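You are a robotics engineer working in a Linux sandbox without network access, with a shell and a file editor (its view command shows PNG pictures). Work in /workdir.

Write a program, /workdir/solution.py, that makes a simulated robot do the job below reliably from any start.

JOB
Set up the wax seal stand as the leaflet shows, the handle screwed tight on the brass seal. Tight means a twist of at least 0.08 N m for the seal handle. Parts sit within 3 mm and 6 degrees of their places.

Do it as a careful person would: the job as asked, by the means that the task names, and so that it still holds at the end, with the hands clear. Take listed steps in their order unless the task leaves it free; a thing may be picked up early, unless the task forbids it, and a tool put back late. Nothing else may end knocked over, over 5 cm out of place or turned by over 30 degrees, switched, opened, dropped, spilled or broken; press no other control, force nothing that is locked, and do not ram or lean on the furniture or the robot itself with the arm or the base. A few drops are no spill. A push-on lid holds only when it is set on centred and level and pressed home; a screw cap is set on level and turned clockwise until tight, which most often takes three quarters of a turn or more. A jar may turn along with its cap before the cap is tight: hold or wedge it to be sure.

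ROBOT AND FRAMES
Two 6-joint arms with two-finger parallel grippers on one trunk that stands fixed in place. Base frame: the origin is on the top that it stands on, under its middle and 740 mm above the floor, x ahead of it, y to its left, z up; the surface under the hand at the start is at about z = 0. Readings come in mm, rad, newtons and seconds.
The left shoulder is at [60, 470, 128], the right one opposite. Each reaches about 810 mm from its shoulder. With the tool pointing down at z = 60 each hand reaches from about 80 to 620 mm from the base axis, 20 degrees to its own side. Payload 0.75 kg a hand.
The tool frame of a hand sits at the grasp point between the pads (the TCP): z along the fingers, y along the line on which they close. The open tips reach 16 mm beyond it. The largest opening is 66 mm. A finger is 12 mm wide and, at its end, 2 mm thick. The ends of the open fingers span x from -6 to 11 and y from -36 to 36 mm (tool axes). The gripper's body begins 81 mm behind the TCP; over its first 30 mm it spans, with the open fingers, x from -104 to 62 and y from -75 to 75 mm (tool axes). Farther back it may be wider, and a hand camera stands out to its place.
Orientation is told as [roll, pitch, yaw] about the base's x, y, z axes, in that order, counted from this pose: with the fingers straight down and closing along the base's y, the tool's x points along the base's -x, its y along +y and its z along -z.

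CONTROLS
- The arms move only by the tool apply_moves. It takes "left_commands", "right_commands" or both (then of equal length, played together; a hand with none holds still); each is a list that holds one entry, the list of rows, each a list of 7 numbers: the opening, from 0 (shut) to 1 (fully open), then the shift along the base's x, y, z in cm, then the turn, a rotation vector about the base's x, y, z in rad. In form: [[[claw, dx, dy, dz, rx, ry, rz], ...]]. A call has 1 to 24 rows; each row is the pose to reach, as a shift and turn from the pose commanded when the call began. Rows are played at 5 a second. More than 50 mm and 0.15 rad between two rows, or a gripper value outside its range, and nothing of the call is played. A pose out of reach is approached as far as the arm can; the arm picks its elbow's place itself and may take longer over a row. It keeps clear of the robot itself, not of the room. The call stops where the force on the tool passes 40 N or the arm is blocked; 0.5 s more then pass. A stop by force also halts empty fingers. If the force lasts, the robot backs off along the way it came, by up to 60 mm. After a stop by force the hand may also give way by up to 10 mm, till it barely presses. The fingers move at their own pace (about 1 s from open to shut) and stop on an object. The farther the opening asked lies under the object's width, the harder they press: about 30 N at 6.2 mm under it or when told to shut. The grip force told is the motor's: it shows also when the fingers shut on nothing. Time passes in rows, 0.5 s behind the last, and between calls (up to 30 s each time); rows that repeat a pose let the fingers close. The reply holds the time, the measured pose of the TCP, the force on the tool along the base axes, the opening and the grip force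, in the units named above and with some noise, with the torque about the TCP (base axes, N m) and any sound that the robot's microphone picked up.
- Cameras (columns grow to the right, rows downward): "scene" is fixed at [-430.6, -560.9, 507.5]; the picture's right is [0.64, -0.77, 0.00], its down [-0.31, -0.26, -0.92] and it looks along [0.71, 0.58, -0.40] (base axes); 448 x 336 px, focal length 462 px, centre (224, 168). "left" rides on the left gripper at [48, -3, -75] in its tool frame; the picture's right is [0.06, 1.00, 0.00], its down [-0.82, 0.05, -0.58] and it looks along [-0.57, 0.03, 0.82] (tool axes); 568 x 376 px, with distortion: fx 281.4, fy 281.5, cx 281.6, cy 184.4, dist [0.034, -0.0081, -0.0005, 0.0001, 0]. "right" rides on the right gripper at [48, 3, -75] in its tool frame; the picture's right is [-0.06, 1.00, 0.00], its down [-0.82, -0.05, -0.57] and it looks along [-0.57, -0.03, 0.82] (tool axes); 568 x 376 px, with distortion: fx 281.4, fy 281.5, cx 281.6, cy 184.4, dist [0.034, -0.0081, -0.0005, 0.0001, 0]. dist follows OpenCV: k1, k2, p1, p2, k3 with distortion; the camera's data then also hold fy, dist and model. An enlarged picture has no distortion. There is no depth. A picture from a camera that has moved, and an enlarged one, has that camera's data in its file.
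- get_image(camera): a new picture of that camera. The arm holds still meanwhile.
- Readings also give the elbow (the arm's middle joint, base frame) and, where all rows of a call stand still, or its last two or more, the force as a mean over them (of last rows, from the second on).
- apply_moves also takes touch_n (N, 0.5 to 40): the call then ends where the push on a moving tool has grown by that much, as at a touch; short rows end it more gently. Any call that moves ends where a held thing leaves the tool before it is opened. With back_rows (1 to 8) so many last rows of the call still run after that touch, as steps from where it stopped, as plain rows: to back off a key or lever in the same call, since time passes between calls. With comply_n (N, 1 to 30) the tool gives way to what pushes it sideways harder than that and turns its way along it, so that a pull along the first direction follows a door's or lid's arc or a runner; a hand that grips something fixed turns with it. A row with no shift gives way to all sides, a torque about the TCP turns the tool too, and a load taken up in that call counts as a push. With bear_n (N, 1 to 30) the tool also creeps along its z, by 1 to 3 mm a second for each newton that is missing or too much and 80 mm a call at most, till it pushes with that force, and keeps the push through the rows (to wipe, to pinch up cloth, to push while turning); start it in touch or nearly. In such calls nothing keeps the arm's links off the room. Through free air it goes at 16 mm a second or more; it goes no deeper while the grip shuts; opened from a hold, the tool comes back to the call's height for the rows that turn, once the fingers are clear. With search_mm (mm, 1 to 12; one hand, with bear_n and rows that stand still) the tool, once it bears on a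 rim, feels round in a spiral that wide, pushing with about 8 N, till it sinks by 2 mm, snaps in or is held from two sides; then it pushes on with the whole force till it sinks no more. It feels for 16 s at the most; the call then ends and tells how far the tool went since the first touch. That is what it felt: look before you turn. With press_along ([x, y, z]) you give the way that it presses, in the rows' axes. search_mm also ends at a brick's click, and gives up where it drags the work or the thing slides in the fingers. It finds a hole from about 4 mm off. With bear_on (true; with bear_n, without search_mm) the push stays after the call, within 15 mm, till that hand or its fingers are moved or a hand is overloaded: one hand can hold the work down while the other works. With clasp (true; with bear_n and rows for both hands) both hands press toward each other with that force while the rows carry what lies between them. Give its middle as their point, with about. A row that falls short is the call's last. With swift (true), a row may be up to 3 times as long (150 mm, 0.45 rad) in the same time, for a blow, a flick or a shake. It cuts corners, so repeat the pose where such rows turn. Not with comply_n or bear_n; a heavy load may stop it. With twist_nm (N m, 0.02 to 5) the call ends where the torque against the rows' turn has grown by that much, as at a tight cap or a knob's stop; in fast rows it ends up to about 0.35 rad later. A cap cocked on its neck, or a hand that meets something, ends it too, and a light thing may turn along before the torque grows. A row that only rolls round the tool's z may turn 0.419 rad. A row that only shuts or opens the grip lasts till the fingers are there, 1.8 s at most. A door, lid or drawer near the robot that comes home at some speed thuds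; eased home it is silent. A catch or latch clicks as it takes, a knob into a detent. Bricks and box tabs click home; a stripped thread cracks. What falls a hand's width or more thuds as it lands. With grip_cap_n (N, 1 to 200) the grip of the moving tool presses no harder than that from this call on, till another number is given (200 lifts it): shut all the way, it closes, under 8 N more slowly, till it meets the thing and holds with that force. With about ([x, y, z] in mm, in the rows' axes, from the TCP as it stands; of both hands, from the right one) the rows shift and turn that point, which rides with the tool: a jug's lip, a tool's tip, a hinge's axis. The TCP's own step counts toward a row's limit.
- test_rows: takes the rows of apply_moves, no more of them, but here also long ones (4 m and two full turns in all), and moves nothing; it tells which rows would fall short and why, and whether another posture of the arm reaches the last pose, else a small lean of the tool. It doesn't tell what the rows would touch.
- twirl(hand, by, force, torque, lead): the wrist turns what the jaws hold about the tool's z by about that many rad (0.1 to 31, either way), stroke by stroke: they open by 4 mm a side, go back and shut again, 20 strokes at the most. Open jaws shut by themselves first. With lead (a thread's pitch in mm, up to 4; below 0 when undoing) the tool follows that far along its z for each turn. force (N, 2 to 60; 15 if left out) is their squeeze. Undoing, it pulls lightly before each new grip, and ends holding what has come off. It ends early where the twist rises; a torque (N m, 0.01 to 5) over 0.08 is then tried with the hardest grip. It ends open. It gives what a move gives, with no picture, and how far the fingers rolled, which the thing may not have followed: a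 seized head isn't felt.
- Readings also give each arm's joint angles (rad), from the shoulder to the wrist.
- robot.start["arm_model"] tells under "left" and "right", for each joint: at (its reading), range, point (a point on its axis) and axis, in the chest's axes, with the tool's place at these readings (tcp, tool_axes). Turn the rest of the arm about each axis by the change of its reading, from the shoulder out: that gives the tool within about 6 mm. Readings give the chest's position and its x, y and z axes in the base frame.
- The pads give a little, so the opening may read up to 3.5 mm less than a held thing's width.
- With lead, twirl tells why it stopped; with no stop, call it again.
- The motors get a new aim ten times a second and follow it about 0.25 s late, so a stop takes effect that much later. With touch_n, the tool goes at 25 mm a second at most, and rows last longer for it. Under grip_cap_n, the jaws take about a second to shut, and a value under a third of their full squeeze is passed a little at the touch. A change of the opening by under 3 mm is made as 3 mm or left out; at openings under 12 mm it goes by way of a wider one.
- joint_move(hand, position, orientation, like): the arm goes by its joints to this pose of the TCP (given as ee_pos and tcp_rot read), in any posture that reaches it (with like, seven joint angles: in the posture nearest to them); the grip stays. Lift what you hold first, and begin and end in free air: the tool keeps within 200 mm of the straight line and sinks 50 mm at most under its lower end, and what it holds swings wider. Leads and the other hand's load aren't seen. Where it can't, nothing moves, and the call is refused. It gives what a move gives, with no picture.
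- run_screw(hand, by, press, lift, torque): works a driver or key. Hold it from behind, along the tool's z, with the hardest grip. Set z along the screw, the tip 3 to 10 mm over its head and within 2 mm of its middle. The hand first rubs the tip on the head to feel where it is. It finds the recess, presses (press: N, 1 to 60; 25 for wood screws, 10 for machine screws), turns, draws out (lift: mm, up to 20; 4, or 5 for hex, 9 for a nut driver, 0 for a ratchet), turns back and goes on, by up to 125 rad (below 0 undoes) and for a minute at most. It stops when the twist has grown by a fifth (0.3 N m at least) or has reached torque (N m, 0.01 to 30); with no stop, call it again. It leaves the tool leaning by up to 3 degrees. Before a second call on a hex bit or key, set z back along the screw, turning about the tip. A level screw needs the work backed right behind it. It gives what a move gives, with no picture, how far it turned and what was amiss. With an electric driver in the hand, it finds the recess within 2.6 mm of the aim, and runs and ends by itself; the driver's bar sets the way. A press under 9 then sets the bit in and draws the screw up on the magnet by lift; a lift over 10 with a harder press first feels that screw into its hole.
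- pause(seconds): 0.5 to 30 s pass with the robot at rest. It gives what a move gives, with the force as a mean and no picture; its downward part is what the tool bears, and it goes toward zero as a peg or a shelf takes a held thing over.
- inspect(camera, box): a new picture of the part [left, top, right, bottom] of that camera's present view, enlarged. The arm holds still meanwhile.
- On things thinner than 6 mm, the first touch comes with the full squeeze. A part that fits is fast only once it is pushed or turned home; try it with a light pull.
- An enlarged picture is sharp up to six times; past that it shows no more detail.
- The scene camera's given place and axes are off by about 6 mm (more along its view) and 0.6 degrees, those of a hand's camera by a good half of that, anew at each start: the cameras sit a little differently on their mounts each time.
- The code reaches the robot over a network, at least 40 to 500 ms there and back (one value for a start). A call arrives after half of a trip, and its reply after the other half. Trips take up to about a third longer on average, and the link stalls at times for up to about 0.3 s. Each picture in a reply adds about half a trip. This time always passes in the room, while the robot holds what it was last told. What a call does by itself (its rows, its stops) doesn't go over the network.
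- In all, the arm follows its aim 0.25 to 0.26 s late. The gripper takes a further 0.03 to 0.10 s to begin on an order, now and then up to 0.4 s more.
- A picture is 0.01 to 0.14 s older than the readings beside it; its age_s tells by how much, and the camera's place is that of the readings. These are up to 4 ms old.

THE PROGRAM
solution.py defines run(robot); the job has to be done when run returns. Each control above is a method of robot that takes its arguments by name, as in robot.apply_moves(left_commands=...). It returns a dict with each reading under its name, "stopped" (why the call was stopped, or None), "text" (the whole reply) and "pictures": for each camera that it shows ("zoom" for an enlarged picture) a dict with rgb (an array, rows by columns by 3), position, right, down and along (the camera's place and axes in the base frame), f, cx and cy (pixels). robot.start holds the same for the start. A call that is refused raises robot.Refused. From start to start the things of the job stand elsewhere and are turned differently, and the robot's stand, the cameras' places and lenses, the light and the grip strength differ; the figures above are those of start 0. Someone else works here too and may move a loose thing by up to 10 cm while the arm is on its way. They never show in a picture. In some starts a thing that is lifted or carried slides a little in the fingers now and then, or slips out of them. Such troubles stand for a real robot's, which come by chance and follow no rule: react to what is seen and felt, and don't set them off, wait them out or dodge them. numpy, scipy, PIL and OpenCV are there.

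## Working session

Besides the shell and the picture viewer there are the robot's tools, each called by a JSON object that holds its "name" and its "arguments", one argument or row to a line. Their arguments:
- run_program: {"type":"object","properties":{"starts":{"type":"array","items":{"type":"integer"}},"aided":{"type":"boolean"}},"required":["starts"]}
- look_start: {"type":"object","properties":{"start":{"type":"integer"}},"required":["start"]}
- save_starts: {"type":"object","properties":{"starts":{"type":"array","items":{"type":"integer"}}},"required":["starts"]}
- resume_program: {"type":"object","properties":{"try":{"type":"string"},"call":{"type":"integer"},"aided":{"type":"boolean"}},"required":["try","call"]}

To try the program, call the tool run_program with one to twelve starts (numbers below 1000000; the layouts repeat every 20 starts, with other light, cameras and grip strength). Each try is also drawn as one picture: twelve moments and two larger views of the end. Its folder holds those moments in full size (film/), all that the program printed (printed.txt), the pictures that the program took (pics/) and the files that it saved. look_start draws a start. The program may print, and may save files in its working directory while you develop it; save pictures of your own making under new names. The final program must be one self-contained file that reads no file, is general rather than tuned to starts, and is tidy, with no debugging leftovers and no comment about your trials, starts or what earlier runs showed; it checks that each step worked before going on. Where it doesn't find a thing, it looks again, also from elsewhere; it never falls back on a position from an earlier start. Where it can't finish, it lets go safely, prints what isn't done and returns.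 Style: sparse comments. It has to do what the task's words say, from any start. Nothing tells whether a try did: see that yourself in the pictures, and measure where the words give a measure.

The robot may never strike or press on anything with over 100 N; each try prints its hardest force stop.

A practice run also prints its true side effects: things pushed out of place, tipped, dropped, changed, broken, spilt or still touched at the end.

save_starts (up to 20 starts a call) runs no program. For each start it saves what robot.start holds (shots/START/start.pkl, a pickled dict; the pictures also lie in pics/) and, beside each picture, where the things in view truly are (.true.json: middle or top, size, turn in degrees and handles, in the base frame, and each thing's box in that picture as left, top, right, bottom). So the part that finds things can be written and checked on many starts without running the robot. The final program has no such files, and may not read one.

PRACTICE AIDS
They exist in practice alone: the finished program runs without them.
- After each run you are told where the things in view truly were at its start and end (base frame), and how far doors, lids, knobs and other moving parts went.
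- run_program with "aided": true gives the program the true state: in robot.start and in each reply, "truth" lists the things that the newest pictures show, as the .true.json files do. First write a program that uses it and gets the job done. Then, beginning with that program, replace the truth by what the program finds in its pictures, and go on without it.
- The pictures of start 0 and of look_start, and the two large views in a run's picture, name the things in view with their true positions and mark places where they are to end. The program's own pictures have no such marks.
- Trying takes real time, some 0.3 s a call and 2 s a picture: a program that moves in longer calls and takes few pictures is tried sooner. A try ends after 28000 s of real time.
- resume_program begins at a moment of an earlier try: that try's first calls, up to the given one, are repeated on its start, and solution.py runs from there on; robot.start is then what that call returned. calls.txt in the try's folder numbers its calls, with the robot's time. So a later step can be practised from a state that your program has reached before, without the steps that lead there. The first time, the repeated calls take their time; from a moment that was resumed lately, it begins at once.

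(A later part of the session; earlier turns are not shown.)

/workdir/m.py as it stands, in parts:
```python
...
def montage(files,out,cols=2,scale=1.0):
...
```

```bash
cd /workdir; cat > vis0.py <<'E'
import numpy as np, cv2
from scipy.spatial.transform import Rotation as Rot
from scipy.ndimage import map_coordinates
def rv(v): return Rot.from_rotvec(v).as_matrix()
def vec(R): return Rot.from_matrix(R).as_rotvec()
MAT_Z=8.
class View:
    def __init__(s,pic,origin=np.zeros(3)):
        s.rgb=pic['rgb'].astype(np.float32)
        s.K=np.array([[pic['f'],0,pic['cx']],[0,pic.get('fy',pic['f']),pic['cy']],[0,0,1.]])
        s.dist=np.array(pic.get('dist',np.zeros(5)),float)
        U,_,V=np.linalg.svd(np.array([pic['right'],pic['down'],pic['along']]).T)
        s.R=U@V; s.c=np.array(pic['position'])-origin
        s.R0=s.R.copy(); s.c0=np.array(pic['position'],float)
        s.h,s.w=s.rgb.shape[:2]; s.f=pic['f']
    def px(s,P):
        X=(P-s.c)@s.R; z=np.maximum(X[...,2],1.)
        x,y=X[...,0]/z,X[...,1]/z; k=s.dist; r2=np.minimum(x*x+y*y,3); g=1+k[0]*r2+k[1]*r2*r2
        x,y=x*g+2*k[2]*x*y+k[3]*(r2+2*x*x),y*g+k[2]*(r2+2*y*y)+2*k[3]*x*y
        return np.stack([s.K[0,0]*x+s.K[0,2],s.K[1,1]*y+s.K[1,2]],-1)
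    def rays(s,uv):
        xy=cv2.undistortPoints(np.asarray(uv,float).reshape(-1,1,2),s.K,s.dist).reshape(-1,2)
        return np.c_[xy,np.ones(len(xy))]
    def hit(s,uv,z):
        d=s.rays(uv)@s.R.T
        return s.c+d*((z-s.c[2])/np.minimum(d[:,2],-1e-3))[:,None]
    def at(s,img,uv):
        f=lambda a:map_coordinates(a,[uv[...,1],uv[...,0]],order=1,mode='nearest')
        return f(img) if img.ndim==2 else np.stack([f(img[...,i]) for i in range(img.shape[2])],-1)
    def inside(s,uv,m=2): return (uv[...,0]>m)&(uv[...,1]>m)&(uv[...,0]<s.w-1-m)&(uv[...,1]<s.h-1-m)

def ridges(v,sig=1.3):
    g=cv2.GaussianBlur(np.log(v.rgb.mean(2)+12),(0,0),sig)
    gy,gx=np.gradient(g); gxy,gxx=np.gradient(gx); gyy=np.gradient(gy)[0]
    q=np.hypot((gxx-gyy)/2,gxy); lam=(gxx+gyy)/2-q
    a=.5*np.arctan2(-2*gxy,gyy-gxx); nx,ny=np.cos(a),np.sin(a)
    t=-(gx*nx+gy*ny)/np.minimum(lam,-1e-9)
    rough=cv2.dilate(np.hypot(gx,gy),np.ones((7,7),np.uint8))
    ok=(np.abs(t)<.6)&(lam<-.0015)&(np.abs(lam+2*q)<-.45*lam)&(rough<.09)
    ok[:4]=ok[-4:]=False; ok[:,:4]=ok[:,-4:]=False
    y,x=np.nonzero(ok)
    n=np.c_[nx[ok],ny[ok]]
    return np.c_[x,y]+n*t[ok][:,None],n,-lam[ok]

def on_mat(v,uv,m):
    P=v.hit(uv,MAT_Z); Q=v.hit(uv,28)
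    ok=(np.abs(P[:,0]-20)<105+m)&(np.abs(P[:,1])<245+m)
    for X in (P,Q): ok&=(np.abs(X[:,0])>42)|(np.abs(X[:,1])>98)
    d=P-v.c; r=np.linalg.norm(d,axis=1)
    return ok&(10*v.f*-d[:,2]/r**2>6.5)

def grid_fix(v,dbg=None):
    uv,n,w=ridges(v)
    col=v.at(cv2.GaussianBlur(v.rgb,(0,0),1.5),uv)
    ok=on_mat(v,uv,10)&(col.mean(1)>30)&(np.ptp(col,axis=1)<.33*col.max(1))
    uv,n,w=uv[ok],n[ok],w[ok]
    if len(uv)<100: return None
    d=v.rays(uv); N=np.cross(d,v.rays(uv+n[:,::-1]*[1,-1])); N/=np.linalg.norm(N,axis=1)[:,None]
    W=np.minimum(w/np.percentile(w,80),1.)
    R=v.R.copy()
    for tol in (.15,.1,.07,.05,.05):
        Nw=N@R.T; ax=(np.abs(Nw[:,1])<np.abs(Nw[:,0])).astype(int); e=np.eye(3)[ax]
        r=(Nw*e).sum(1); J=np.cross(Nw,e); k=W/(1+(r/tol)**2)**2/.15**2
        R=rv(np.linalg.solve((J.T*k)@J+np.eye(3)/.04**2,-(J.T*k)@r-vec(R@v.R.T)/.04**2))@R
    keep=np.abs(r)<.15; d,W,w,uv=d[keep],W[keep],w[keep],uv[keep]; across=1-ax[keep]; I=np.arange(len(d))
    D=d@R.T; D=(D[:,:2]/-D[:,2:]); mid=np.median(D,0); far=np.linalg.norm(D-mid,axis=1)
    H0=v.c[2]-MAT_Z; Hs=H0+np.arange(-25,25.1,.5)
    Z=np.exp(.2j*np.pi*Hs[:,None]*D[I,across])*W/(1+(far*H0/70)**2)
    Z=np.stack([Z[:,across==k].sum(1) for k in (0,1)],1)
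    b=np.argmax(np.abs(Z).sum(1)); c=np.r_[-np.angle(Z[b])/(.2*np.pi),Hs[b]+MAT_Z]
    c[:2]+=10*np.round((v.c[:2]-c[:2])/10)
    e=np.eye(3)[across]
    for reach,tol in ((50,2),(70,1.5),(100,1.2),(150,1),(300,.7),(300,.5),(300,.4)):
        Dw=d@R.T; t=(MAT_Z-c[2])/Dw[:,2]; P=c+Dw*t[:,None]
        r=(P[I,across]+5)%10-5
        g=e-np.outer(Dw[I,across]/Dw[:,2],[0,0,1]); J=np.c_[np.cross(Dw*t[:,None],g),g]
        k=W/(1+(r/tol)**2)**2/(1+(far*H0/reach)**4)/np.maximum((g*g).sum(1),1)
        x=np.linalg.solve((J.T*k)@J+np.diag([1/.03**2]*3+[1e-2]*3),-(J.T*k)@r)
        R=rv(x[:3])@R; c=c+x[3:]
    good=np.abs(r)<.6
    line=np.round(P[I,across]/10).astype(int)
    major=np.array([[w[good&(across==a)&(line%5==j)].mean() if (good&(across==a)&(line%5==j)).any() else 0 for j in range(5)] for a in (0,1)])
    cov=np.linalg.inv((J.T*k)@J+np.diag([1/.03**2]*3+[1e-2]*3))*.5**2
    return dict(R=R,c=c,n=good.sum(),frac=(W*good).sum()/W.sum(),major=major,uv=uv,good=good,rms=np.sqrt(np.mean(r[good]**2)),cov=cov)
E
cat > e2.py <<'E'
import pickle,m,sys
from vis0 import *
out=[]
for run in ('004_start0',):
  L=pickle.load(open(f'runs/{run}/log.pkl','rb'))
  for e in L:
    if e['tag']!='cal': continue
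    S=np.array([t for t in e['read']['truth'] if t['name']=='marble stand'][0]['centre'])*[1,1,0]
    v=View(e['pic'],S); F=grid_fix(v)
    im=e['pic']['rgb'][...,::-1].copy()
    if F is None: print('none')
    else:
        print(e['h'],F['n'],round(F['frac'],2),round(F['rms'],2),np.degrees(vec(F['R']@v.R.T)).round(1),(F['c']-v.c).round(1),F['major'].argmax(1),(F['major'].max(1)/np.sort(F['major'])[:,-2]).round(1),np.sqrt(np.diag(F['cov'])[3:]).round(2))
        for p,g in zip(F['uv'].round().astype(int),F['good']): im[p[1],p[0]]=(0,255,0) if g else (0,0,255)
    out.append(im)
m.montage(out[0:3]+out[17:20],'v/a.png',3)
E
time python3 e2.py
```

```text
right 4195 0.97 0.21 [-1.   0.6 -2.6] [ 4.  -4.3 -0.5] [4 1] [1.8 1.8] [0.17 0.17 0.1 ]
right 2989 0.9 0.26 [-1.3 -0.1 -2.4] [-6.  -4.6  2.9] [3 1] [1.7 1.6] [0.29 0.14 0.07]
right 907 0.2 0.35 [-3.1 -0.8 -0.4] [ 0.4  4.  15.2] [4 0] [1.2 1. ] [0.5  0.25 0.22]
right 3913 0.95 0.23 [-1.6  0.7 -2.2] [-7.6 -2.9  2. ] [3 1] [1.8 1.8] [0.19 0.17 0.06]
right 3914 0.95 0.25 [-1.1  0.9 -2.4] [-8.   8.7 -0.5] [3 2] [1.8 1.8] [0.26 0.2  0.07]
right 2751 0.95 0.23 [-1.1  0.4 -2.6] [3.4 5.  0.3] [4 2] [1.7 1.7] [0.22 0.22 0.11]
right 3301 0.94 0.24 [-1.8  1.1 -2.1] [ 2.2 -2.1  1.8] [4 1] [1.6 1.7] [0.26 0.17 0.06]
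right 3771 0.95 0.24 [-1.8  1.1 -2. ] [2.4 8.4 2.3] [4 2] [1.5 1.7] [0.24 0.18 0.06]
right 3485 0.9 0.24 [-0.6 -1.3 -2.3] [5.2 5.9 3. ] [4 2] [1.7 1.7] [0.2  0.13 0.05]
right 4216 0.95 0.23 [-0.7 -0.6 -2.6] [3.9 4.9 2.2] [4 2] [1.7 1.8] [0.14 0.11 0.06]
right 2963 0.96 0.23 [-1.3  0.3 -2.6] [-6.9  5.3 -0.3] [3 2] [1.7 1.9] [0.21 0.23 0.1 ]
right 4398 0.97 0.22 [-0.9  0.5 -2.6] [-8.1 -4.8 -0.1] [3 1] [1.6 1.7] [0.14 0.14 0.08]
right 3575 0.91 0.27 [-1.4 -0.8 -2.2] [-6.8  6.   2.8] [3 2] [1.7 1.8] [0.22 0.14 0.05]
right 2978 0.97 0.21 [-0.9  0.7 -2.6] [  4.6 -15.1  -1.2] [4 0] [1.6 1.6] [0.16 0.15 0.07]
right 4737 0.97 0.22 [-1.6  0.3 -2.3] [-7.9 -3.4  2.2] [3 1] [1.8 1.7] [0.14 0.13 0.04]
right 3105 0.97 0.21 [-0.7  1.3 -2.4] [ 0.8 -4.3 -0.8] [4 1] [1.8 1.7] [0.2  0.16 0.12]
right 2433 0.96 0.22 [-0.9  0.3 -2.5] [3.9 3.7 0.5] [4 2] [1.7 1.4] [0.25 0.13 0.08]
left 5838 0.98 0.18 [ 1.2 -3.1  2.1] [ 5.6  1.4 -3.4] [0 1] [1.7 1.6] [0.11 0.08 0.03]
left 5387 0.99 0.17 [ 2.8 -2.   1.4] [-10.1  14.8  -5.5] [3 3] [1.8 1.6] [0.13 0.16 0.08]
left 4940 0.98 0.19 [ 1.4 -3.2  2. ] [ 5.2 10.  -3.1] [0 2] [1.8 1.6] [0.18 0.15 0.04]
left 2775 0.96 0.22 [ 2.  -2.9  2.9] [ 1.9 10.  -4.1] [0 2] [1.6 1.7] [0.33 0.21 0.06]
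left 3685 0.98 0.19 [ 2.  -1.9  1.6] [13.2 -5.6 -7.5] [0 1] [1.7 1.5] [0.15 0.12 0.08]
left 1148 0.93 0.26 [ 1.6 -2.5  3.3] [-17.3  -2.2  -7. ] [3 1] [1.5 1.4] [0.54 0.54 0.28]
left 4798 0.98 0.18 [ 2.1 -2.4  1.7] [-10.3   4.4  -6. ] [3 2] [1.8 1.6] [0.14 0.14 0.07]
left 1712 0.95 0.24 [ 2.3 -2.6  2.2] [-14.9 -13.8  -5.4] [3 0] [1.6 1.6] [0.34 0.29 0.11]
left 4821 0.98 0.2 [ 2.1 -3.4  2.4] [-3.8  5.6 -6.8] [4 2] [1.8 1.6] [0.12 0.09 0.07]
left 3681 0.97 0.21 [ 3.5 -2.1  1.4] [ -6.6 -24.3  -9.9] [3 4] [1.5 1.7] [0.25 0.25 0.06]
left 3659 0.96 0.2 [ 1.6 -3.   2.6] [ 4.   9.9 -3.8] [0 2] [1.6 1.6] [0.21 0.17 0.04]
left 4487 0.98 0.21 [ 2.2 -4.1  1.2] [-4.2 -3.4 -5. ] [4 1] [1.7 1.6] [0.16 0.2  0.07]
left 1524 0.96 0.25 [ 2.2 -2.5  2.6] [ -7.5 -12.9  -4.8] [4 0] [1.6 1.4] [0.44 0.32 0.16]
left 3534 0.96 0.21 [ 2.6 -2.6  3. ] [-15.1   4.7  -7.8] [3 2] [1.8 1.6] [0.26 0.16 0.08]
left 3587 0.96 0.21 [ 2.6 -2.6  3. ] [-14.9   4.6  -8. ] [3 2] [1.8 1.7] [0.26 0.16 0.08]
left 2729 0.99 0.19 [ 2.1 -2.9  1.9] [-4.  -2.6 -7.9] [3 1] [1.8 1.6] [0.44 0.34 0.21]
left 2249 0.96 0.22 [ 1.9 -2.5  2.5] [-4.6 -3.8 -6.5] [4 1] [1.6 1.5] [0.24 0.12 0.08]
real	0m1.753s
user	0m1.758s
sys	0m0.133s
```

View /workdir/v/a.png

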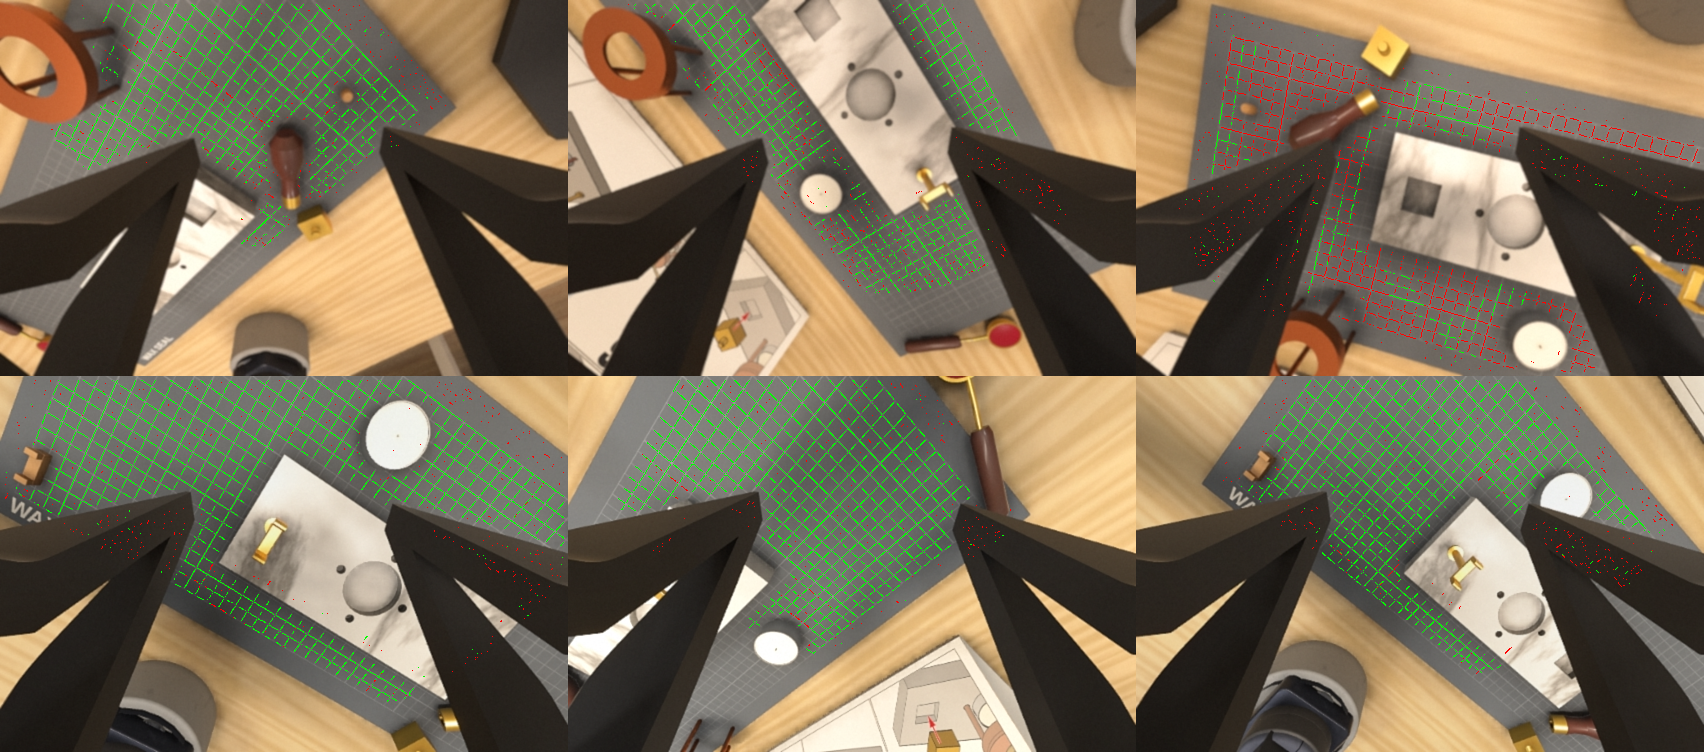

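```bash
cd /workdir; cat >> vis0.py <<'E'

def fix(v):
    best=None; R0,c0=v.R.copy(),v.c.copy()
    for t in ([0,0],[.04,0],[-.04,0],[0,.04],[0,-.04]):
        v.R=rv([*t,0])@R0
        F=grid_fix(v)
        if F and (best is None or F['frac']>best['frac']): best=F
        if best and best['frac']>.75: break
    if best is None or best['frac']<.6: v.R=R0; return None
    c=best['c']; c[:2]+=10*(np.array([4,1])-best['major'].argmax(1))
    c[:2]+=50*np.round((c0[:2]-c[:2])/50)
    v.R,v.c=best['R'],c
    return best
E
cat > e3.py <<'E'
import pickle,m,sys
from vis0 import *
D={}
for run in ('004_start0','004_start6','004_start13'):
  L=pickle.load(open(f'runs/{run}/log.pkl','rb')); D[run]=[]
  for e in L:
    if e['tag']!='cal': continue
    S=np.array([t for t in e['read']['truth'] if t['name']=='marble stand'][0]['centre'])*[1,1,0]
    v=View(e['pic'],S); F=fix(v)
    if F is None: print('fail',run,e['h']); continue
    D[run].append((e,v,S,F))
pickle.dump(D,open('cal.pkl','wb'))
def mosaic(vs,z,x0,x1,y0,y1,k):
    v_,u=np.mgrid[0:int((x1-x0)*k),0:int((y1-y0)*k)]
    P=np.stack([x1-v_/k,y1-u/k,np.full(u.shape,z)],-1); st=[]
    for v in vs:
        uv=v.px(P); im=v.at(v.rgb,uv); bad=~v.inside(uv)|(im.mean(-1)<50)|((uv[...,1]>120)&(np.abs(uv[...,0]-284)>80))
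        im[bad]=np.nan; st.append(im)
    return np.nan_to_num(np.nanmedian(st,0)).astype('u1')[...,::-1].copy()
vs=[d[1] for d in D['004_start0']]
a=mosaic(vs,8.,-120,160,-280,280,3); cv2.rectangle(a,(60,60),(60+1560,60+720),(0,255,0),1)
b=mosaic(vs,28.,-50,50,-105,105,8)
for y in range(-100,101,10): cv2.line(b,((105-y)*8,0),((105-y)*8,30),(0,0,255)); cv2.putText(b,str(y),((105-y)*8,45),0,.5,(0,0,255))
cv2.rectangle(b,(72,80),(72+192*8,80+640),(0,255,0),1);cv2.circle(b,(840,400),160,(0,255,0),1)
m.montage([a,b],'v/a.png',1)
E
python3 e3.py 2>&1 | grep -v -i warn
```

```text
(no output)
```

View /workdir/v/a.png

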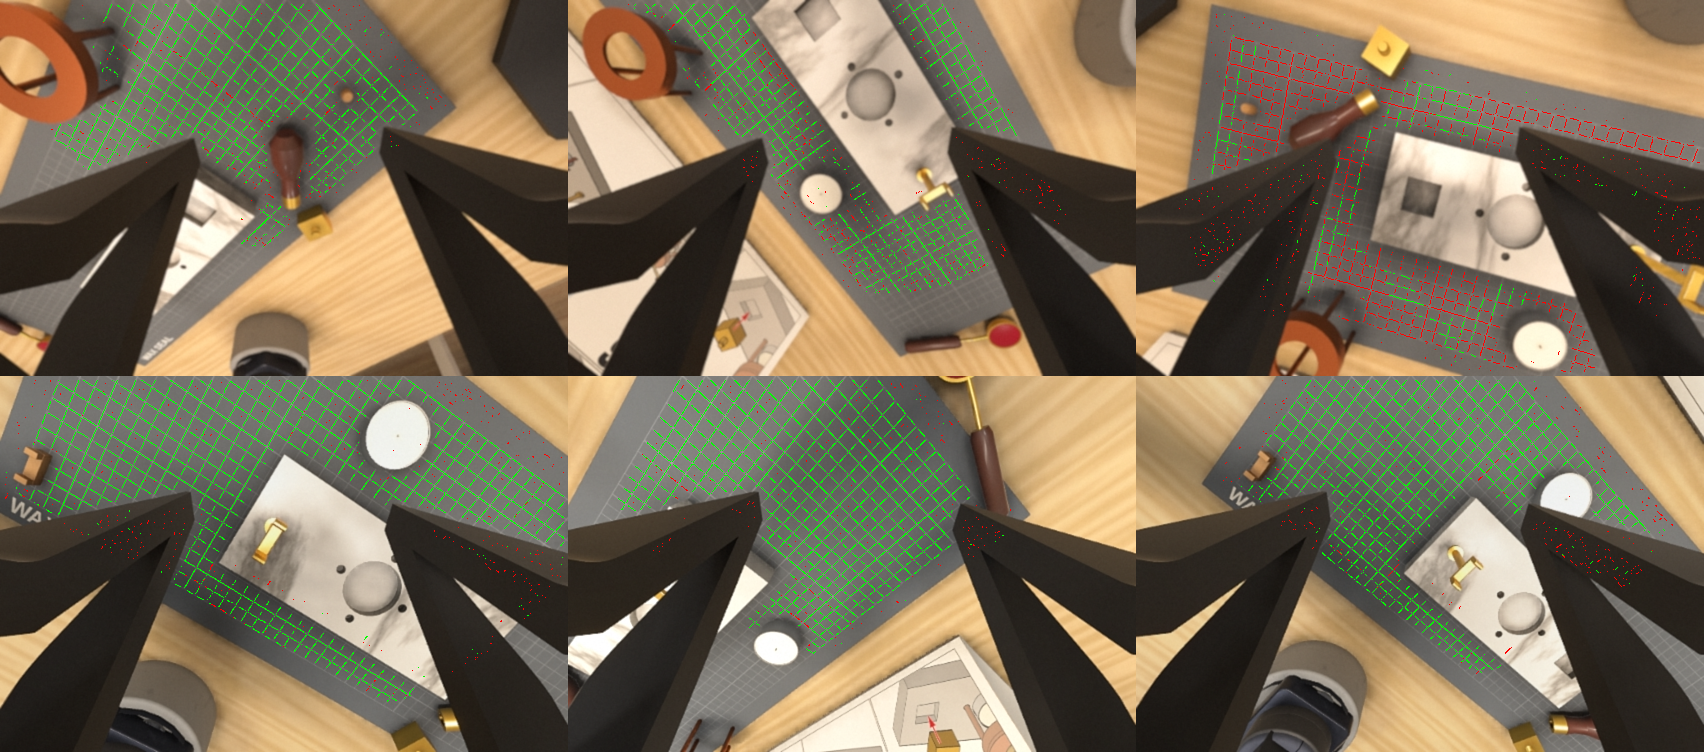

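```bash
cd /workdir; free -m; time python3 -W ignore e3.py; echo rc $?; ls -la v cal.pkl; cat /sys/fs/cgroup/memory.max
```

```text
               total        used        free      shared  buff/cache   available
Mem:            3984         257        3818          13          66        3727
Swap:              0           0           0
rc 137
-rw-r--r-- 1 agent agent 327751817 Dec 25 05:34 cal.pkl

v:
total 3812
drwxr-xr-x 2 agent agent    4096 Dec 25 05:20 .
drwxr-xr-x 7 agent agent    4096 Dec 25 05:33 ..
-rw-r--r-- 1 agent agent 1872959 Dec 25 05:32 a.png
-rw-r--r-- 1 agent agent 2017119 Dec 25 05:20 b.pngbash:  1251 Killed                     python3 -W ignore e3.py

real	0m27.572s
user	0m11.629s
sys	0m8.908s
cat: /sys/fs/cgroup/memory.max: No such file or directory
```

```bash
cd /workdir; sed -i 's/D\[run\].append((e,v,S,F))/v.rgb=e["pic"]["rgb"]; D[run].append((e,v,S,F))/; s/im=v.at(v.rgb,uv); bad/im=cv2.remap(v.rgb,uv[...,0].astype("f4"),uv[...,1].astype("f4"),cv2.INTER_CUBIC).astype("f4"); bad/; s/-280,280,3); cv2.rectangle(a,(60,60),(60+1560,60+720)/-280,280,2); cv2.rectangle(a,(40,40),(40+1040,40+480)/; s/-105,105,8)/-105,105,5)/; s/(105-y)\*8/(105-y)*5/g; s/(72,80),(72+192\*8,80+640)/(45,50),(45+960,450)/; s/(840,400),160/(525,250),100/' e3.py; time python3 -W ignore e3.py
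```

```text
fail 004_start6 right
fail 004_start13 right
real	0m11.853s
user	0m10.433s
sys	0m1.773s
```

View /workdir/v/a.png

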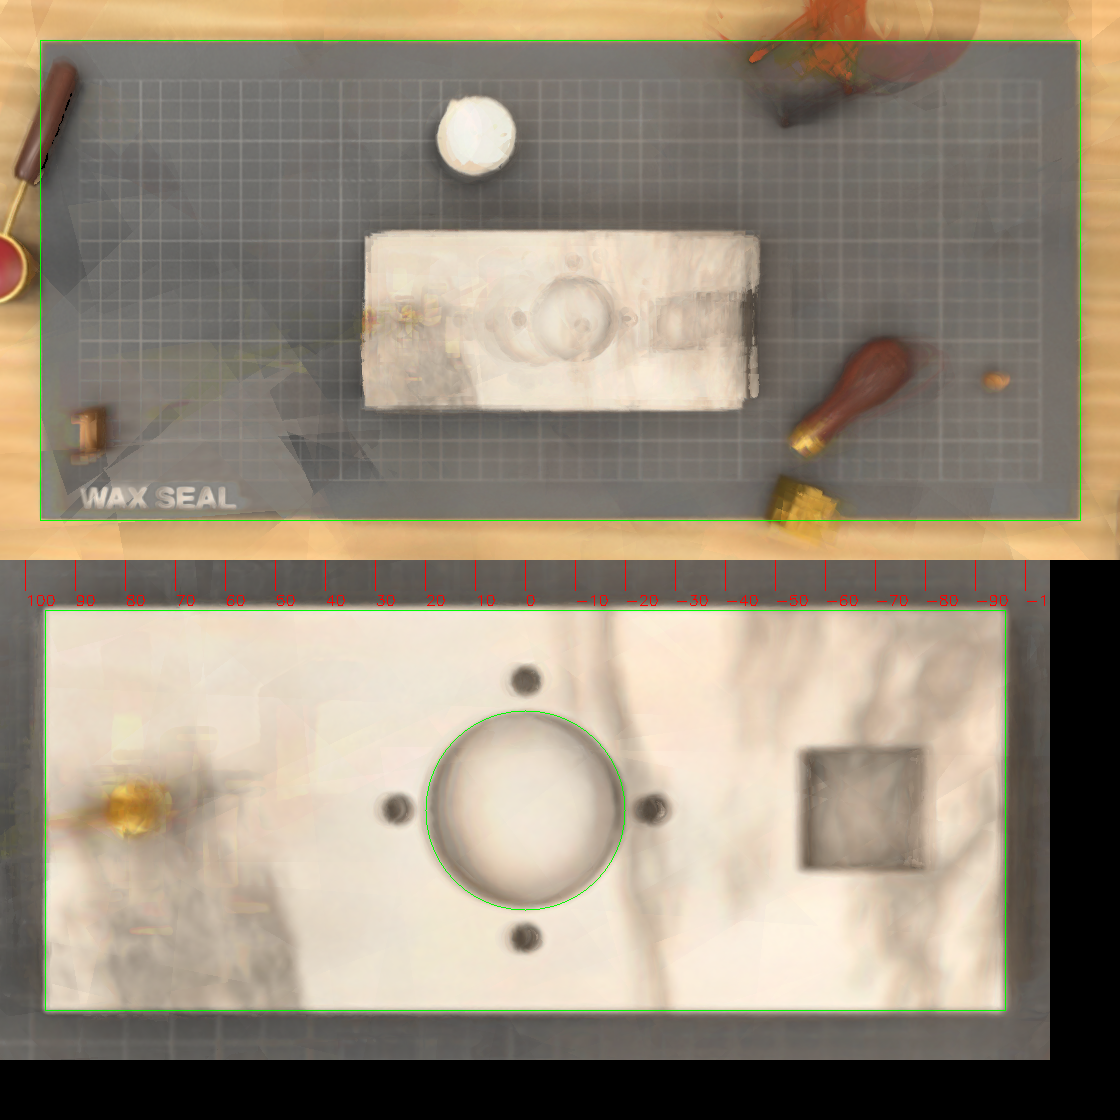

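```bash
cd /workdir; cat > kin0.py <<'E'
from vis0 import *
DOWN=np.diag([-1.,1,-1])
IDX=[0,1,3,4,5,6]
class Kin:
    def __init__(s,m,chest=np.array([0,0,128.])):
        s.q0=np.array(m['at'])[IDX]; s.pt=np.array(m['point'])[IDX]+chest; s.ax=np.array(m['axis'])[IDX]; s.ax/=np.linalg.norm(s.ax,axis=1)[:,None]
        s.tcp=np.array(m['tcp'])+chest; s.R=Rot.from_matrix(np.array(m['tool_axes']).T).as_matrix(); s.rng=np.array(m['range'])[IDX]
    def fk(s,q):
        R=np.eye(3);t=np.zeros(3);A=[];P=[]
        Q=rv(s.ax*(q-s.q0)[:,None])
        for j in range(6):
            A.append(R@s.ax[j]);P.append(R@s.pt[j]+t)
            t=t+R@(s.pt[j]-Q[j]@s.pt[j]);R=R@Q[j]
        return R@s.tcp+t,R@s.R,np.array(A),np.array(P)
    def ik(s,p,R,q):
        q=q.copy()
        for i in range(20):
            p0,R0,A,P=s.fk(q); J=np.c_[np.cross(A,p0-P),A*200].T; e=np.r_[p-p0,200*vec(R@R0.T)]
            if np.abs(e).max()<1e-3: break
            q+=np.clip(np.linalg.solve(J.T@J+np.eye(6),J.T@e),-.4,.4)
        return q
def read(r,h): return np.array(r[h+'_ee_pos']), Rot.from_euler('xyz',r[h+'_tcp_rot']).as_matrix()@DOWN, np.array(r[h+'_joint angles'])[IDX]
E
cat > e4.py <<'E'
import pickle
from kin0 import *
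from scipy.optimize import least_squares
np.set_printoptions(suppress=True,linewidth=200,precision=2)
D=pickle.load(open('cal.pkl','rb'))
for run in D:
  moves,start=pickle.load(open(f'runs/{run}/moves.pkl','rb'))
  for h in('left','right'):
    K=Kin(start['arm_model'][h]); data=[]; err=[]
    for e,v,S,F in D[run]:
        if e['h']!=h: continue
        p,R,q=read(e['read'],h); p1,R1,A,P=K.fk(q); err.append(np.r_[p1-p,np.degrees(vec(R1@R.T))])
        q=K.ik(p,R,q); mR=R.T@v.R0; mc=R.T@(v.c0-p)
        data.append((q,mR,mc,v.R,v.c+S,np.array(e['read'][h+'_ft_force']),np.array(e['read'][h+'_torque'])))
    print(run,h,'fk err',np.abs(err).max(0), 'mount',mc)
    def res(x,mode):
        out=[]
        for q,mR,mc,Rc,c,F,T in data:
            p,R,A,P=K.fk(q)
            g=np.array([A[j]@np.cross((P[4]*.5+p*.5 if j>1 else P[4]*.6+P[2]*.4)-P[j],[0,0,-1.]) for j in range(6)])/300
            dq=x[:6]+(x[12:18]*g if mode>0 else 0)
            if mode>1: dq=dq+x[18:24]*np.tanh((np.cross(A,p-P)@F/1000+A@T)/np.array([.5,1,1,.1,.1,.05]))
            p,R,A,P=K.fk(q+np.radians(dq))
            out.append(np.r_[p+R@(mc+x[6:9])+(x[24:27] if mode>2 else 0)-c,3*np.degrees(vec(R@rv(np.radians(x[9:12]))@mR@Rc.T))])
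        return np.array(out)
    for mode in(0,1,2,3):
        s=least_squares(lambda x:np.r_[res(x,mode).ravel(),x*.1],np.zeros(27),loss='soft_l1')
        r=res(s.x,mode); print(mode,'rms',np.sqrt((r**2).mean(0))/[1,1,1,3,3,3],'off',s.x[:6],'mnt',s.x[6:12],'g',s.x[12:18] if mode else '',s.x[18:] if mode>1 else '')
E
python3 e4.py
```

```text
004_start0 left fk err [0.72 0.48 0.72 0.16 0.12 0.11] mount [ 47.94  -1.93 -73.83]
0 rms [0.78 0.53 0.44 0.11 0.14 0.1 ] off [ 0.76  0.85 -0.69 -2.92  1.15  2.29] mnt [-3.78 -2.7   3.07  0.06  0.07 -0.58] g  
1 rms [0.77 0.52 0.41 0.1  0.15 0.09] off [ 0.76  0.95 -0.92 -2.91  1.12  2.4 ] mnt [-3.82 -2.61  2.9   0.05  0.03 -0.47] g [-0.   -0.07  0.28 -1.21 -0.75 -0.01] 
2 rms [0.68 0.5  0.35 0.09 0.14 0.09] off [ 0.79  1.11 -0.46 -2.93  1.08  2.58] mnt [-3.87 -2.3   2.78  0.07  0.01 -0.32] g [-0.   -0.21 -0.12 -1.56 -0.48 -0.01] [ 0.07 -0.08  0.11  0.03 -0.05 -0.02  0.    0.    0.  ]
3 rms [0.67 0.51 0.35 0.09 0.14 0.09] off [ 0.62  1.15 -0.48 -2.95  1.08  2.65] mnt [-3.94 -2.17  3.14  0.05  0.01 -0.08] g [ 0.   -0.22 -0.11 -1.54 -0.3  -0.01] [ 0.07 -0.08  0.11  0.02 -0.05 -0.03 -1.4  -0.37  0.42]
004_start0 right fk err [0.38 0.5  0.37 0.1  0.1  0.09] mount [ 48.08   2.19 -74.91]
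0 rms [0.65 0.76 0.74 0.16 0.15 0.07] off [-0.82  0.27 -0.25  0.02  1.17  1.42] mnt [ 2.02 -1.1  -0.02  0.16  0.06  0.33] g  
1 rms [0.55 0.72 0.26 0.16 0.12 0.05] off [-0.81  0.78 -0.26  0.02  0.81  1.52] mnt [ 2.05 -1.26 -1.56  0.18  0.04  0.23] g [ 0.   -0.54  0.28 -1.33 -1.14  0.01] 
2 rms [0.49 0.63 0.27 0.17 0.12 0.05] off [-0.84  0.7  -0.23 -0.    0.74  1.39] mnt [ 1.87 -1.01 -1.85  0.16  0.03  0.36] g [ 0.   -0.47  0.39 -1.73 -1.24  0.01] [-0.04 -0.13  0.12 -0.02 -0.07  0.02  0.    0.    0.  ]
3 rms [0.37 0.37 0.23 0.09 0.08 0.04] off [-0.16  0.07  0.15  0.09  0.69  1.3 ] mnt [ 1.65 -0.67 -1.03  0.07  0.1   1.07] g [ 0.   -0.21  0.4  -0.55 -0.8   0.  ] [ 0.01 -0.08  0.08  0.01 -0.05  0.03  4.54 -0.23  0.49]
004_start6 left fk err [0.47 0.41 0.67 0.14 0.09 0.13] mount [ 47.26  -1.9  -73.25]
0 rms [1.12 0.61 0.38 0.13 0.26 0.06] off [ 2.24 -0.07  0.01 -4.31 -1.6  -2.33] mnt [ 0.22  0.64 -0.32 -0.17  0.42 -3.5 ] g  
1 rms [1.12 0.58 0.32 0.15 0.25 0.06] off [ 2.24  0.09  0.51 -4.32 -1.7  -2.12] mnt [ 0.31  0.75 -0.78 -0.15  0.39 -3.3 ] g [ 0.   -0.13 -0.48 -0.07 -0.6   0.01] 
2 rms [0.97 0.6  0.32 0.16 0.24 0.08] off [ 2.23 -0.05  0.2  -4.34 -1.71 -1.89] mnt [ 0.19  0.86 -0.7  -0.12  0.4  -3.06] g [ 0.   -0.03 -0.14  0.33 -0.99  0.01] [ 0.09  0.06 -0.08  0.02 -0.    0.01  0.    0.    0.  ]
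3 rms [0.69 0.37 0.3  0.09 0.16 0.05] off [ 1.4  -0.06  0.11 -4.4  -1.68 -0.97] mnt [-0.1   2.12  0.48 -0.27  0.36 -1.34] g [-0.   -0.06 -0.03 -0.01 -0.5   0.  ] [ 0.06  0.01 -0.02  0.02  0.02  0.02 -5.58 -3.05  0.84]
004_start6 right fk err [0.47 0.47 0.57 0.17 0.08 0.1 ] mount [ 48.09   2.55 -75.19]
0 rms [0.63 0.42 0.69 0.13 0.14 0.12] off [-0.9   0.73 -0.42  1.47  1.51  3.09] mnt [ 0.47  2.43 -7.01 -0.01  0.01 -1.01] g  
1 rms [0.61 0.43 0.56 0.11 0.14 0.13] off [-0.9   0.57 -1.87  1.43  1.54  2.82] mnt [ 0.31  2.66 -6.8  -0.03 -0.02 -0.72] g [ 0.    0.15  1.5  -1.24 -0.87 -0.01] 
2 rms [0.54 0.44 0.49 0.1  0.13 0.13] off [-0.9   0.63 -1.83  1.41  1.4   2.94] mnt [ 0.23  2.67 -7.1  -0.05  0.   -0.85] g [ 0.    0.08  1.61 -0.55 -1.21 -0.01] [-0.03 -0.12  0.16  0.06 -0.11  0.11  0.    0.    0.  ]
3 rms [0.38 0.35 0.5  0.1  0.14 0.13] off [-0.72  1.08 -2.2   1.42  1.27  2.76] mnt [ 0.2   2.8  -8.11 -0.08  0.01 -0.5 ] g [ 0.   -0.07  1.78 -1.24 -1.72 -0.01] [-0.03 -0.1   0.14  0.06 -0.09  0.13  0.39 -1.85  0.3 ]
004_start13 left fk err [0.72 0.64 0.56 0.13 0.08 0.19] mount [ 47.22  -2.49 -73.53]
0 rms [0.64 0.34 0.43 0.06 0.11 0.04] off [-0.36 -0.46  0.24  1.16  0.19  0.18] mnt [-4.21  2.27  3.66 -0.14 -0.08 -0.03] g  
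1 rms [0.65 0.35 0.25 0.05 0.11 0.04] off [-0.36 -0.81 -0.03  1.16  0.22  0.25] mnt [-4.24  2.32  3.97 -0.14 -0.06  0.04] g [-0.    0.29  0.25  0.36 -0.15  0.01] 
2 rms [0.64 0.34 0.24 0.05 0.11 0.04] off [-0.36 -0.69  0.29  1.16  0.16  0.17] mnt [-4.22  2.31  3.72 -0.14 -0.06 -0.04] g [-0.    0.19 -0.02  0.24 -0.04  0.01] [-0.01 -0.04  0.05 -0.01 -0.03  0.    0.    0.    0.  ]
3 rms [0.5  0.21 0.22 0.05 0.1  0.03] off [-0.32 -0.01 -0.55  1.18  0.17 -0.17] mnt [-4.03  1.94  2.51 -0.13 -0.07 -0.42] g [ 0.    0.05  0.26 -0.42 -0.67  0.01] [-0.    0.01 -0.02  0.01  0.01  0.   -1.06  2.28  0.03]
004_start13 right fk err [0.53 0.64 0.59 0.14 0.15 0.12] mount [ 48.39   2.68 -74.89]
0 rms [0.48 0.52 0.55 0.07 0.08 0.03] off [ 0.43  0.62 -0.3  -1.62  0.24 -1.68] mnt [-0.64  0.34 -0.06  0.32 -0.15 -2.46] g  
1 rms [0.42 0.47 0.29 0.06 0.09 0.04] off [ 0.43  0.86 -1.03 -1.66  0.16 -1.64] mnt [-0.73  0.32 -0.33  0.32 -0.18 -2.5 ] g [-0.   -0.18  0.82 -1.75 -0.95 -0.  ] 
2 rms [0.42 0.48 0.3  0.06 0.09 0.04] off [ 0.43  0.86 -1.04 -1.66  0.15 -1.65] mnt [-0.76  0.32 -0.33  0.31 -0.18 -2.49] g [-0.   -0.19  0.84 -1.62 -1.01 -0.  ] [-0.02 -0.    0.01  0.01 -0.01  0.    0.    0.    0.  ]
3 rms [0.37 0.42 0.3  0.06 0.09 0.04] off [ 0.53  0.35 -0.72 -1.64  0.21 -1.38] mnt [-0.83  0.17  0.77  0.3  -0.17 -2.66] g [-0.   -0.03  0.78 -1.02 -0.55  0.  ] [-0.   -0.02  0.03 -0.   -0.02 -0.    1.52  0.63 -0.12]
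```

```bash
cd /workdir; python3 -c "import matplotlib; print(matplotlib.__version__)"; cat > e5.py <<'E'
import pickle,sys
from kin0 import *
np.set_printoptions(suppress=True,linewidth=200,precision=2)
for run,h in (('004_start0','right'),):
    moves,start=pickle.load(open(f'runs/{run}/moves.pkl','rb'))
    K=Kin(start['arm_model'][h]); pc,Rc,q=read(start,h); qc=q.copy(); ql=q.copy()
    for i,(k,r) in enumerate(moves):
        if h+'_commands' not in k: continue
        row=np.array(k[h+'_commands'][0][-1]); pc=pc+row[1:4]*10; Rc=rv(row[4:])@Rc
        p,R,q=read(r,h); q=K.ik(p,R,q); qn=K.ik(pc,Rc,q)
        _,_,A,P=K.fk(q); tau=np.cross(A,p-P)@np.array(r[h+'_ft_force'])/1000+A@np.array(r[h+'_torque'])
        if i<45: print(i,'dcmd',np.degrees(qn-qc).round(1),'dq',np.degrees(q-ql).round(1),'lag',np.degrees(qn-q),'tau',tau.round(1))
        qc=qn;ql=q
E
python3 e5.py
```

```text
1 dcmd [  8.9 -12.7  29.    0.1 -16.3   8.9] dq [  8.9 -12.4  28.7   0.1 -16.    8.8] lag [ 0.03 -0.32  0.3   0.08 -0.3   0.05] tau [-0.4 -0.4 -3.9 -0.3 -1.6 -0.1]
2 dcmd [  13.5    5.6   19.6   -3.4  -27.5 -121.5] dq [  12.9    4.8   19.4   -2.6  -26.6 -122.2] lag [ 0.69  0.49  0.57 -0.73 -1.22  0.71] tau [-0.2 -1.4 -1.9 -0.3  0.2 -0. ]
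3 dcmd [ 12.9  48.2 -68.6   3.   37.9  89.1] dq [ 13.5  48.2 -66.7   2.4  36.   89.6] lag [ 0.1   0.49 -1.4  -0.14  0.61  0.18] tau [-0.5  1.8  5.4 -0.2  3.3  0. ]
4 dcmd [ -9.1 -16.2  34.4  18.4 -13.5  29.4] dq [ -8.6 -14.6  33.2  18.  -13.   29.6] lag [-0.37 -1.09 -0.17  0.26  0.13 -0.09] tau [-0.9  0.  -4.3  0.2 -2.6 -0. ]
5 dcmd [-13.1 -10.8   6.   -9.   -0.9 -20.7] dq [-13.3 -10.9   6.   -8.7  -0.7 -20.5] lag [-0.19 -0.97 -0.23 -0.07 -0.06 -0.28] tau [-0.2 -0.5 -4.5  0.5 -2.3  0. ]
6 dcmd [  7.6 -10.    4.9  -4.  -12.9  65.7] dq [  7.7 -10.    4.5  -4.3 -12.5  65.6] lag [-0.22 -1.04  0.14  0.29 -0.5  -0.17] tau [-0.6 -0.3 -4.3 -0.1 -2.4 -0. ]
7 dcmd [   2.2    6.7    2.    -4.5   -3.2 -147.6] dq [   1.6    5.4    1.7   -3.4   -2.7 -148.1] lag [ 0.41  0.28  0.44 -0.76 -0.99  0.3 ] tau [ 0.2 -1.6 -1.7  0.3  0.1  0. ]
8 dcmd [-12.4   1.5  -4.8  17.7  14.3 101.8] dq [-12.    2.7  -4.   16.7  13.2 101.9] lag [-0.03 -0.87 -0.31  0.17  0.19  0.18] tau [-0.6 -0.  -3.8  0.3 -2.1 -0.1]
9 dcmd [-5.1 -1.4  5.2 -2.4  3.  -6.5] dq [-4.8 -1.7  4.9 -2.3  2.8 -5.8] lag [-0.35 -0.65  0.    0.04  0.34 -0.51] tau [-0.3  0.1 -3.2  0.5 -2.4  0. ]
10 dcmd [ 39.4  28.2 -38.5 -35.   21.  -80.2] dq [ 38.8  27.7 -38.3 -33.9  22.2 -80.6] lag [ 0.33 -0.08 -0.19 -0.97 -0.85 -0.16] tau [-1.7  0.8  4.6  0.2  2.9 -0. ]
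11 dcmd [ -6.  -20.4  35.8   3.8 -28.6  38.2] dq [ -5.6 -19.4  35.5   3.3 -29.1  37.6] lag [-0.08 -1.08  0.12 -0.55 -0.36  0.46] tau [ 1.2 -0.3 -4.4 -0.2 -2.4 -0. ]
12 dcmd [-11.1 -20.2  16.2  16.3 -13.3 -41.8] dq [-11.3 -20.4  16.   16.3 -13.1 -41.4] lag [ 0.09 -0.81  0.24 -0.48 -0.61  0.05] tau [ 0.2 -0.6 -4.4  0.1 -2.1 -0. ]
13 dcmd [ 3.7  2.7 -1.5 -4.9 -2.7 75.4] dq [ 3.8  0.9 -0.2 -5.1 -3.3 75.1] lag [ 0.02  1.03 -1.08 -0.21 -0.01  0.32] tau [-0.4  0.9  3.9 -0.   2.3 -0. ]
14 dcmd [ -0.1  33.5 -46.7   0.6  43.  -43.4] dq [ -0.3  34.  -46.7   1.1  42.4 -42.9] lag [ 0.29  0.6  -1.18 -0.7   0.64 -0.23] tau [-0.3  1.1  4.6  0.1  2.1 -0. ]
15 dcmd [  0.5 -33.4  47.3   2.1 -53.8 -58.4] dq [  0.9 -31.8  45.6   1.7 -51.8 -58.6] lag [-0.11 -1.02  0.46 -0.3  -1.32  0.  ] tau [ 0.6 -0.6 -4.3  0.2 -2.2  0. ]
16 dcmd [-13.6  17.4 -18.1   7.3  32.2 104.9] dq [-13.6  15.4 -16.2   6.9  30.3 104.8] lag [-0.17  0.98 -1.38  0.08  0.59  0.14] tau [ 0.7  0.9  4.2 -0.   1.8 -0. ]
17 dcmd [ -1.1 -22.   20.7  -0.1 -32.3 -14.9] dq [ -1.1 -20.5  19.4  -0.1 -31.3 -14.5] lag [-0.15 -0.5  -0.06  0.04 -0.42 -0.22] tau [ 0.1 -0.5 -4.1  0.3 -2.1  0. ]
18 dcmd [ 17.6  28.1 -29.8  -5.3  14.3 -33.7] dq [ 17.   27.2 -28.8  -4.5  13.6 -34.1] lag [ 0.45  0.45 -1.1  -0.75  0.24  0.18] tau [-0.2  1.6  5.2 -0.1  2.6  0. ]
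19 dcmd [ 0.9  0.9 -1.1 -1.3  0.6  0.8] dq [ 0.9  1.  -1.3 -1.4  0.9  0.3] lag [ 0.46  0.35 -0.88 -0.67 -0.08  0.73] tau [-0.7  1.5  5.2 -0.3  2.7 -0. ]
20 dcmd [ 0.  0. -0. -0.  0. -0.] dq [ 0.1  0.1 -0.1  0.   0.1  0.1] lag [ 0.38  0.28 -0.75 -0.67 -0.14  0.65] tau [-0.1  0.3  1.8  0.   1.2 -0. ]
21 dcmd [ 0.  0.  0. -0. -0.  0.] dq [ 0.  -0.1  0.1 -0.1 -0.2  0.1] lag [ 0.34  0.33 -0.85 -0.59  0.05  0.59] tau [-0.1 -0.5  0.6 -0.   0.9 -0. ]
22 dcmd [ 0.  0. -0.  0.  0. -0.] dq [-0.  0. -0. -0.  0. -0.] lag [ 0.35  0.31 -0.82 -0.59  0.04  0.6 ] tau [-0.5  0.1  1.2 -0.2  1.1  0. ]
23 dcmd [ 0.  0. -0. -0.  0. -0.] dq [ 0.   0.1 -0.1 -0.1  0.2 -0.1] lag [ 0.33  0.25 -0.69 -0.53 -0.18  0.68] tau [0.1 0.7 2.6 0.1 1.6 0. ]
24 dcmd [ 0.3 -0.4  0.8 -0.1 -0.6  0.2] dq [ 0.2  0.1 -0.1  0.  -0.3  0.2] lag [ 0.36 -0.26  0.21 -0.66 -0.51  0.65] tau [-0.1 -1.8 -2.8  0.  -0.9 -0. ]
25 dcmd [-0.  -0.2  0.5 -0.1  0.1  0.4] dq [ 0.  -0.1  0.8 -0.1 -0.4  0.3] lag [ 0.3  -0.38 -0.18 -0.69 -0.08  0.76] tau [-0.1 -1.2 -3.5 -0.2 -1.6 -0.1]
26 dcmd [ 0.4  0.5 -0.8  0.2  0.4  0.5] dq [ 0.3  0.  -0.   0.   0.   0.5] lag [ 0.37  0.16 -0.98 -0.52  0.27  0.75] tau [-0.6  0.2  1.2 -0.4  0.8 -0. ]
27 dcmd [-0.   0.4 -0.8  0.2  0.9  0.1] dq [ 0.  -0.  -0.5  0.   0.8  0.4] lag [ 0.31  0.58 -1.36 -0.39  0.37  0.44] tau [-0.1  1.4  4.8 -0.1  2.5 -0. ]
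28 dcmd [ 0.3 -0.9  1.5 -0.2 -1.2  0.3] dq [ 0.2  0.   0.2 -0.  -0.6  0.4] lag [ 0.33 -0.31 -0.11 -0.61 -0.27  0.37] tau [-0.2 -0.9 -2.6 -0.  -1.3  0. ]
29 dcmd [ 0.7 -0.4  0.1 -0.2  0.3  0.7] dq [0.6 0.1 0.  0.1 0.  0.5] lag [ 0.46 -0.78 -0.05 -0.95  0.06  0.51] tau [-0.1 -0.9 -3.4  0.  -2.1  0. ]
30 dcmd [-0.3  0.1 -1.1 -0.2  0.9 -0.2] dq [ 0.  -0.1  0.1 -0.3  0.5 -0. ] lag [ 0.16 -0.61 -1.3  -0.78  0.53  0.3 ] tau [-0.1  2.1  2.5  0.1  0.5  0. ]
31 dcmd [ 0.1 -0.   0.  -0.5 -0.2 -0.1] dq [-0.   0.  -0.3 -0.6  0.4 -0. ] lag [ 0.25 -0.7  -0.94 -0.75 -0.04  0.27] tau [0.1 2.1 3.2 0.1 0.9 0. ]
32 dcmd [-0.2 -0.9  0.9  0.3 -0.4 -0.3] dq [ 0.  -0.2  0.1 -0.  -0.2  0. ] lag [-0.01 -1.38 -0.18 -0.41 -0.21 -0.12] tau [ 0.4 -0.5 -5.   0.1 -3.1  0. ]
33 dcmd [ 0.6  1.3 -2.3 -0.4  1.3  0.6] dq [ 0.1 -0.  -1.5  0.1  1.  -0. ] lag [ 0.5  -0.08 -0.96 -0.85  0.12  0.57] tau [-0.3  2.1  4.7 -0.1  2.1  0. ]
34 dcmd [ 0.1 -0.3  0.8  0.4 -0.8  1. ] dq [ 0.2 -0.   0.   0.2 -0.3  0.9] lag [ 0.43 -0.34 -0.15 -0.65 -0.38  0.71] tau [-0.3 -1.2 -2.5 -0.2 -1.  -0.1]
35 dcmd [-0.5 -0.9  0.9  0.2 -0.  -0.2] dq [-0.2 -0.   1.1  0.2 -0.4 -0. ] lag [ 0.09 -1.16 -0.35 -0.68 -0.03  0.57] tau [ 0.4 -1.  -4.9  0.1 -2.8 -0. ]
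36 dcmd [-0.5  1.2 -1.1 -0.2 -0.3 -0.5] dq [-0.5  0.1 -0.5 -0.1 -0.1 -0.3] lag [ 0.11 -0.05 -0.95 -0.71 -0.22  0.39] tau [-0.2  1.4  3.7  0.   2.2  0. ]
37 dcmd [ 0.4  0.8 -0.6  0.1 -0.1  0.6] dq [ 0.3  0.4 -0.4 -0.1 -0.5  0.9] lag [ 0.21  0.39 -1.18 -0.46  0.18  0.13] tau [-0.2  1.6  5.2  0.   2.9  0. ]
38 dcmd [-0.  -0.2  0.4 -0.3  0.1  0.1] dq [ 0.   0.  -0.1  0.   0.1  0. ] lag [ 0.19  0.19 -0.7  -0.74  0.23  0.24] tau [-0.5  0.1  0.7 -0.1  0.6  0. ]
39 dcmd [-0.  -0.3  0.7 -0.  -0.7  0. ] dq [ 0.   0.   0.   0.  -0.1 -0.1] lag [ 0.15 -0.11 -0.05 -0.81 -0.28  0.34] tau [ 0.4 -1.4 -2.8  0.3 -1.1  0. ]
40 dcmd [ 0.2 -0.5  1.4 -0.4 -1.2  0.5] dq [ 0.   0.1  1.7 -0.4 -1.6  0.1] lag [ 0.3  -0.64 -0.3  -0.8   0.09  0.8 ] tau [-0.3 -1.1 -3.9 -0.2 -2.  -0. ]
41 dcmd [-0.2  0.6 -0.8 -0.1  0.9 -0.3] dq [-0.1 -0.1 -0.2 -0.1  1.  -0.1] lag [ 0.17  0.03 -0.94 -0.76 -0.    0.57] tau [-0.   1.8  4.6  0.1  2.2  0. ]
42 dcmd [ 0.4  0.4 -0.4 -0.1  0.4  0.5] dq [ 0.2  0.  -0.1  0.   0.   0.2] lag [ 0.38  0.43 -1.24 -0.87  0.36  0.85] tau [-0.3  1.   3.4 -0.   1.9 -0. ]
43 dcmd [-0.1 -0.9  0.4 -0.6  0.6 -0.2] dq [-0.  -0.  -0.  -0.5  0.6  0.1] lag [ 0.26 -0.51 -0.85 -0.97  0.35  0.53] tau [0.1 0.9 1.1 0.2 0.1 0. ]
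44 dcmd [-0.   0.2 -0.2  0.1  0.1  0.2] dq [-0. -0.  0.  0.  0. -0.] lag [ 0.25 -0.31 -1.04 -0.89  0.4   0.75] tau [-0.2  1.6  1.8 -0.   0.3  0. ]Traceback (most recent call last):
  File "<string>", line 1, in <module>
    import matplotlib; print(matplotlib.__version__)
    ^^^^^^^^^^^^^^^^^
ModuleNotFoundError: No module named 'matplotlib'
```

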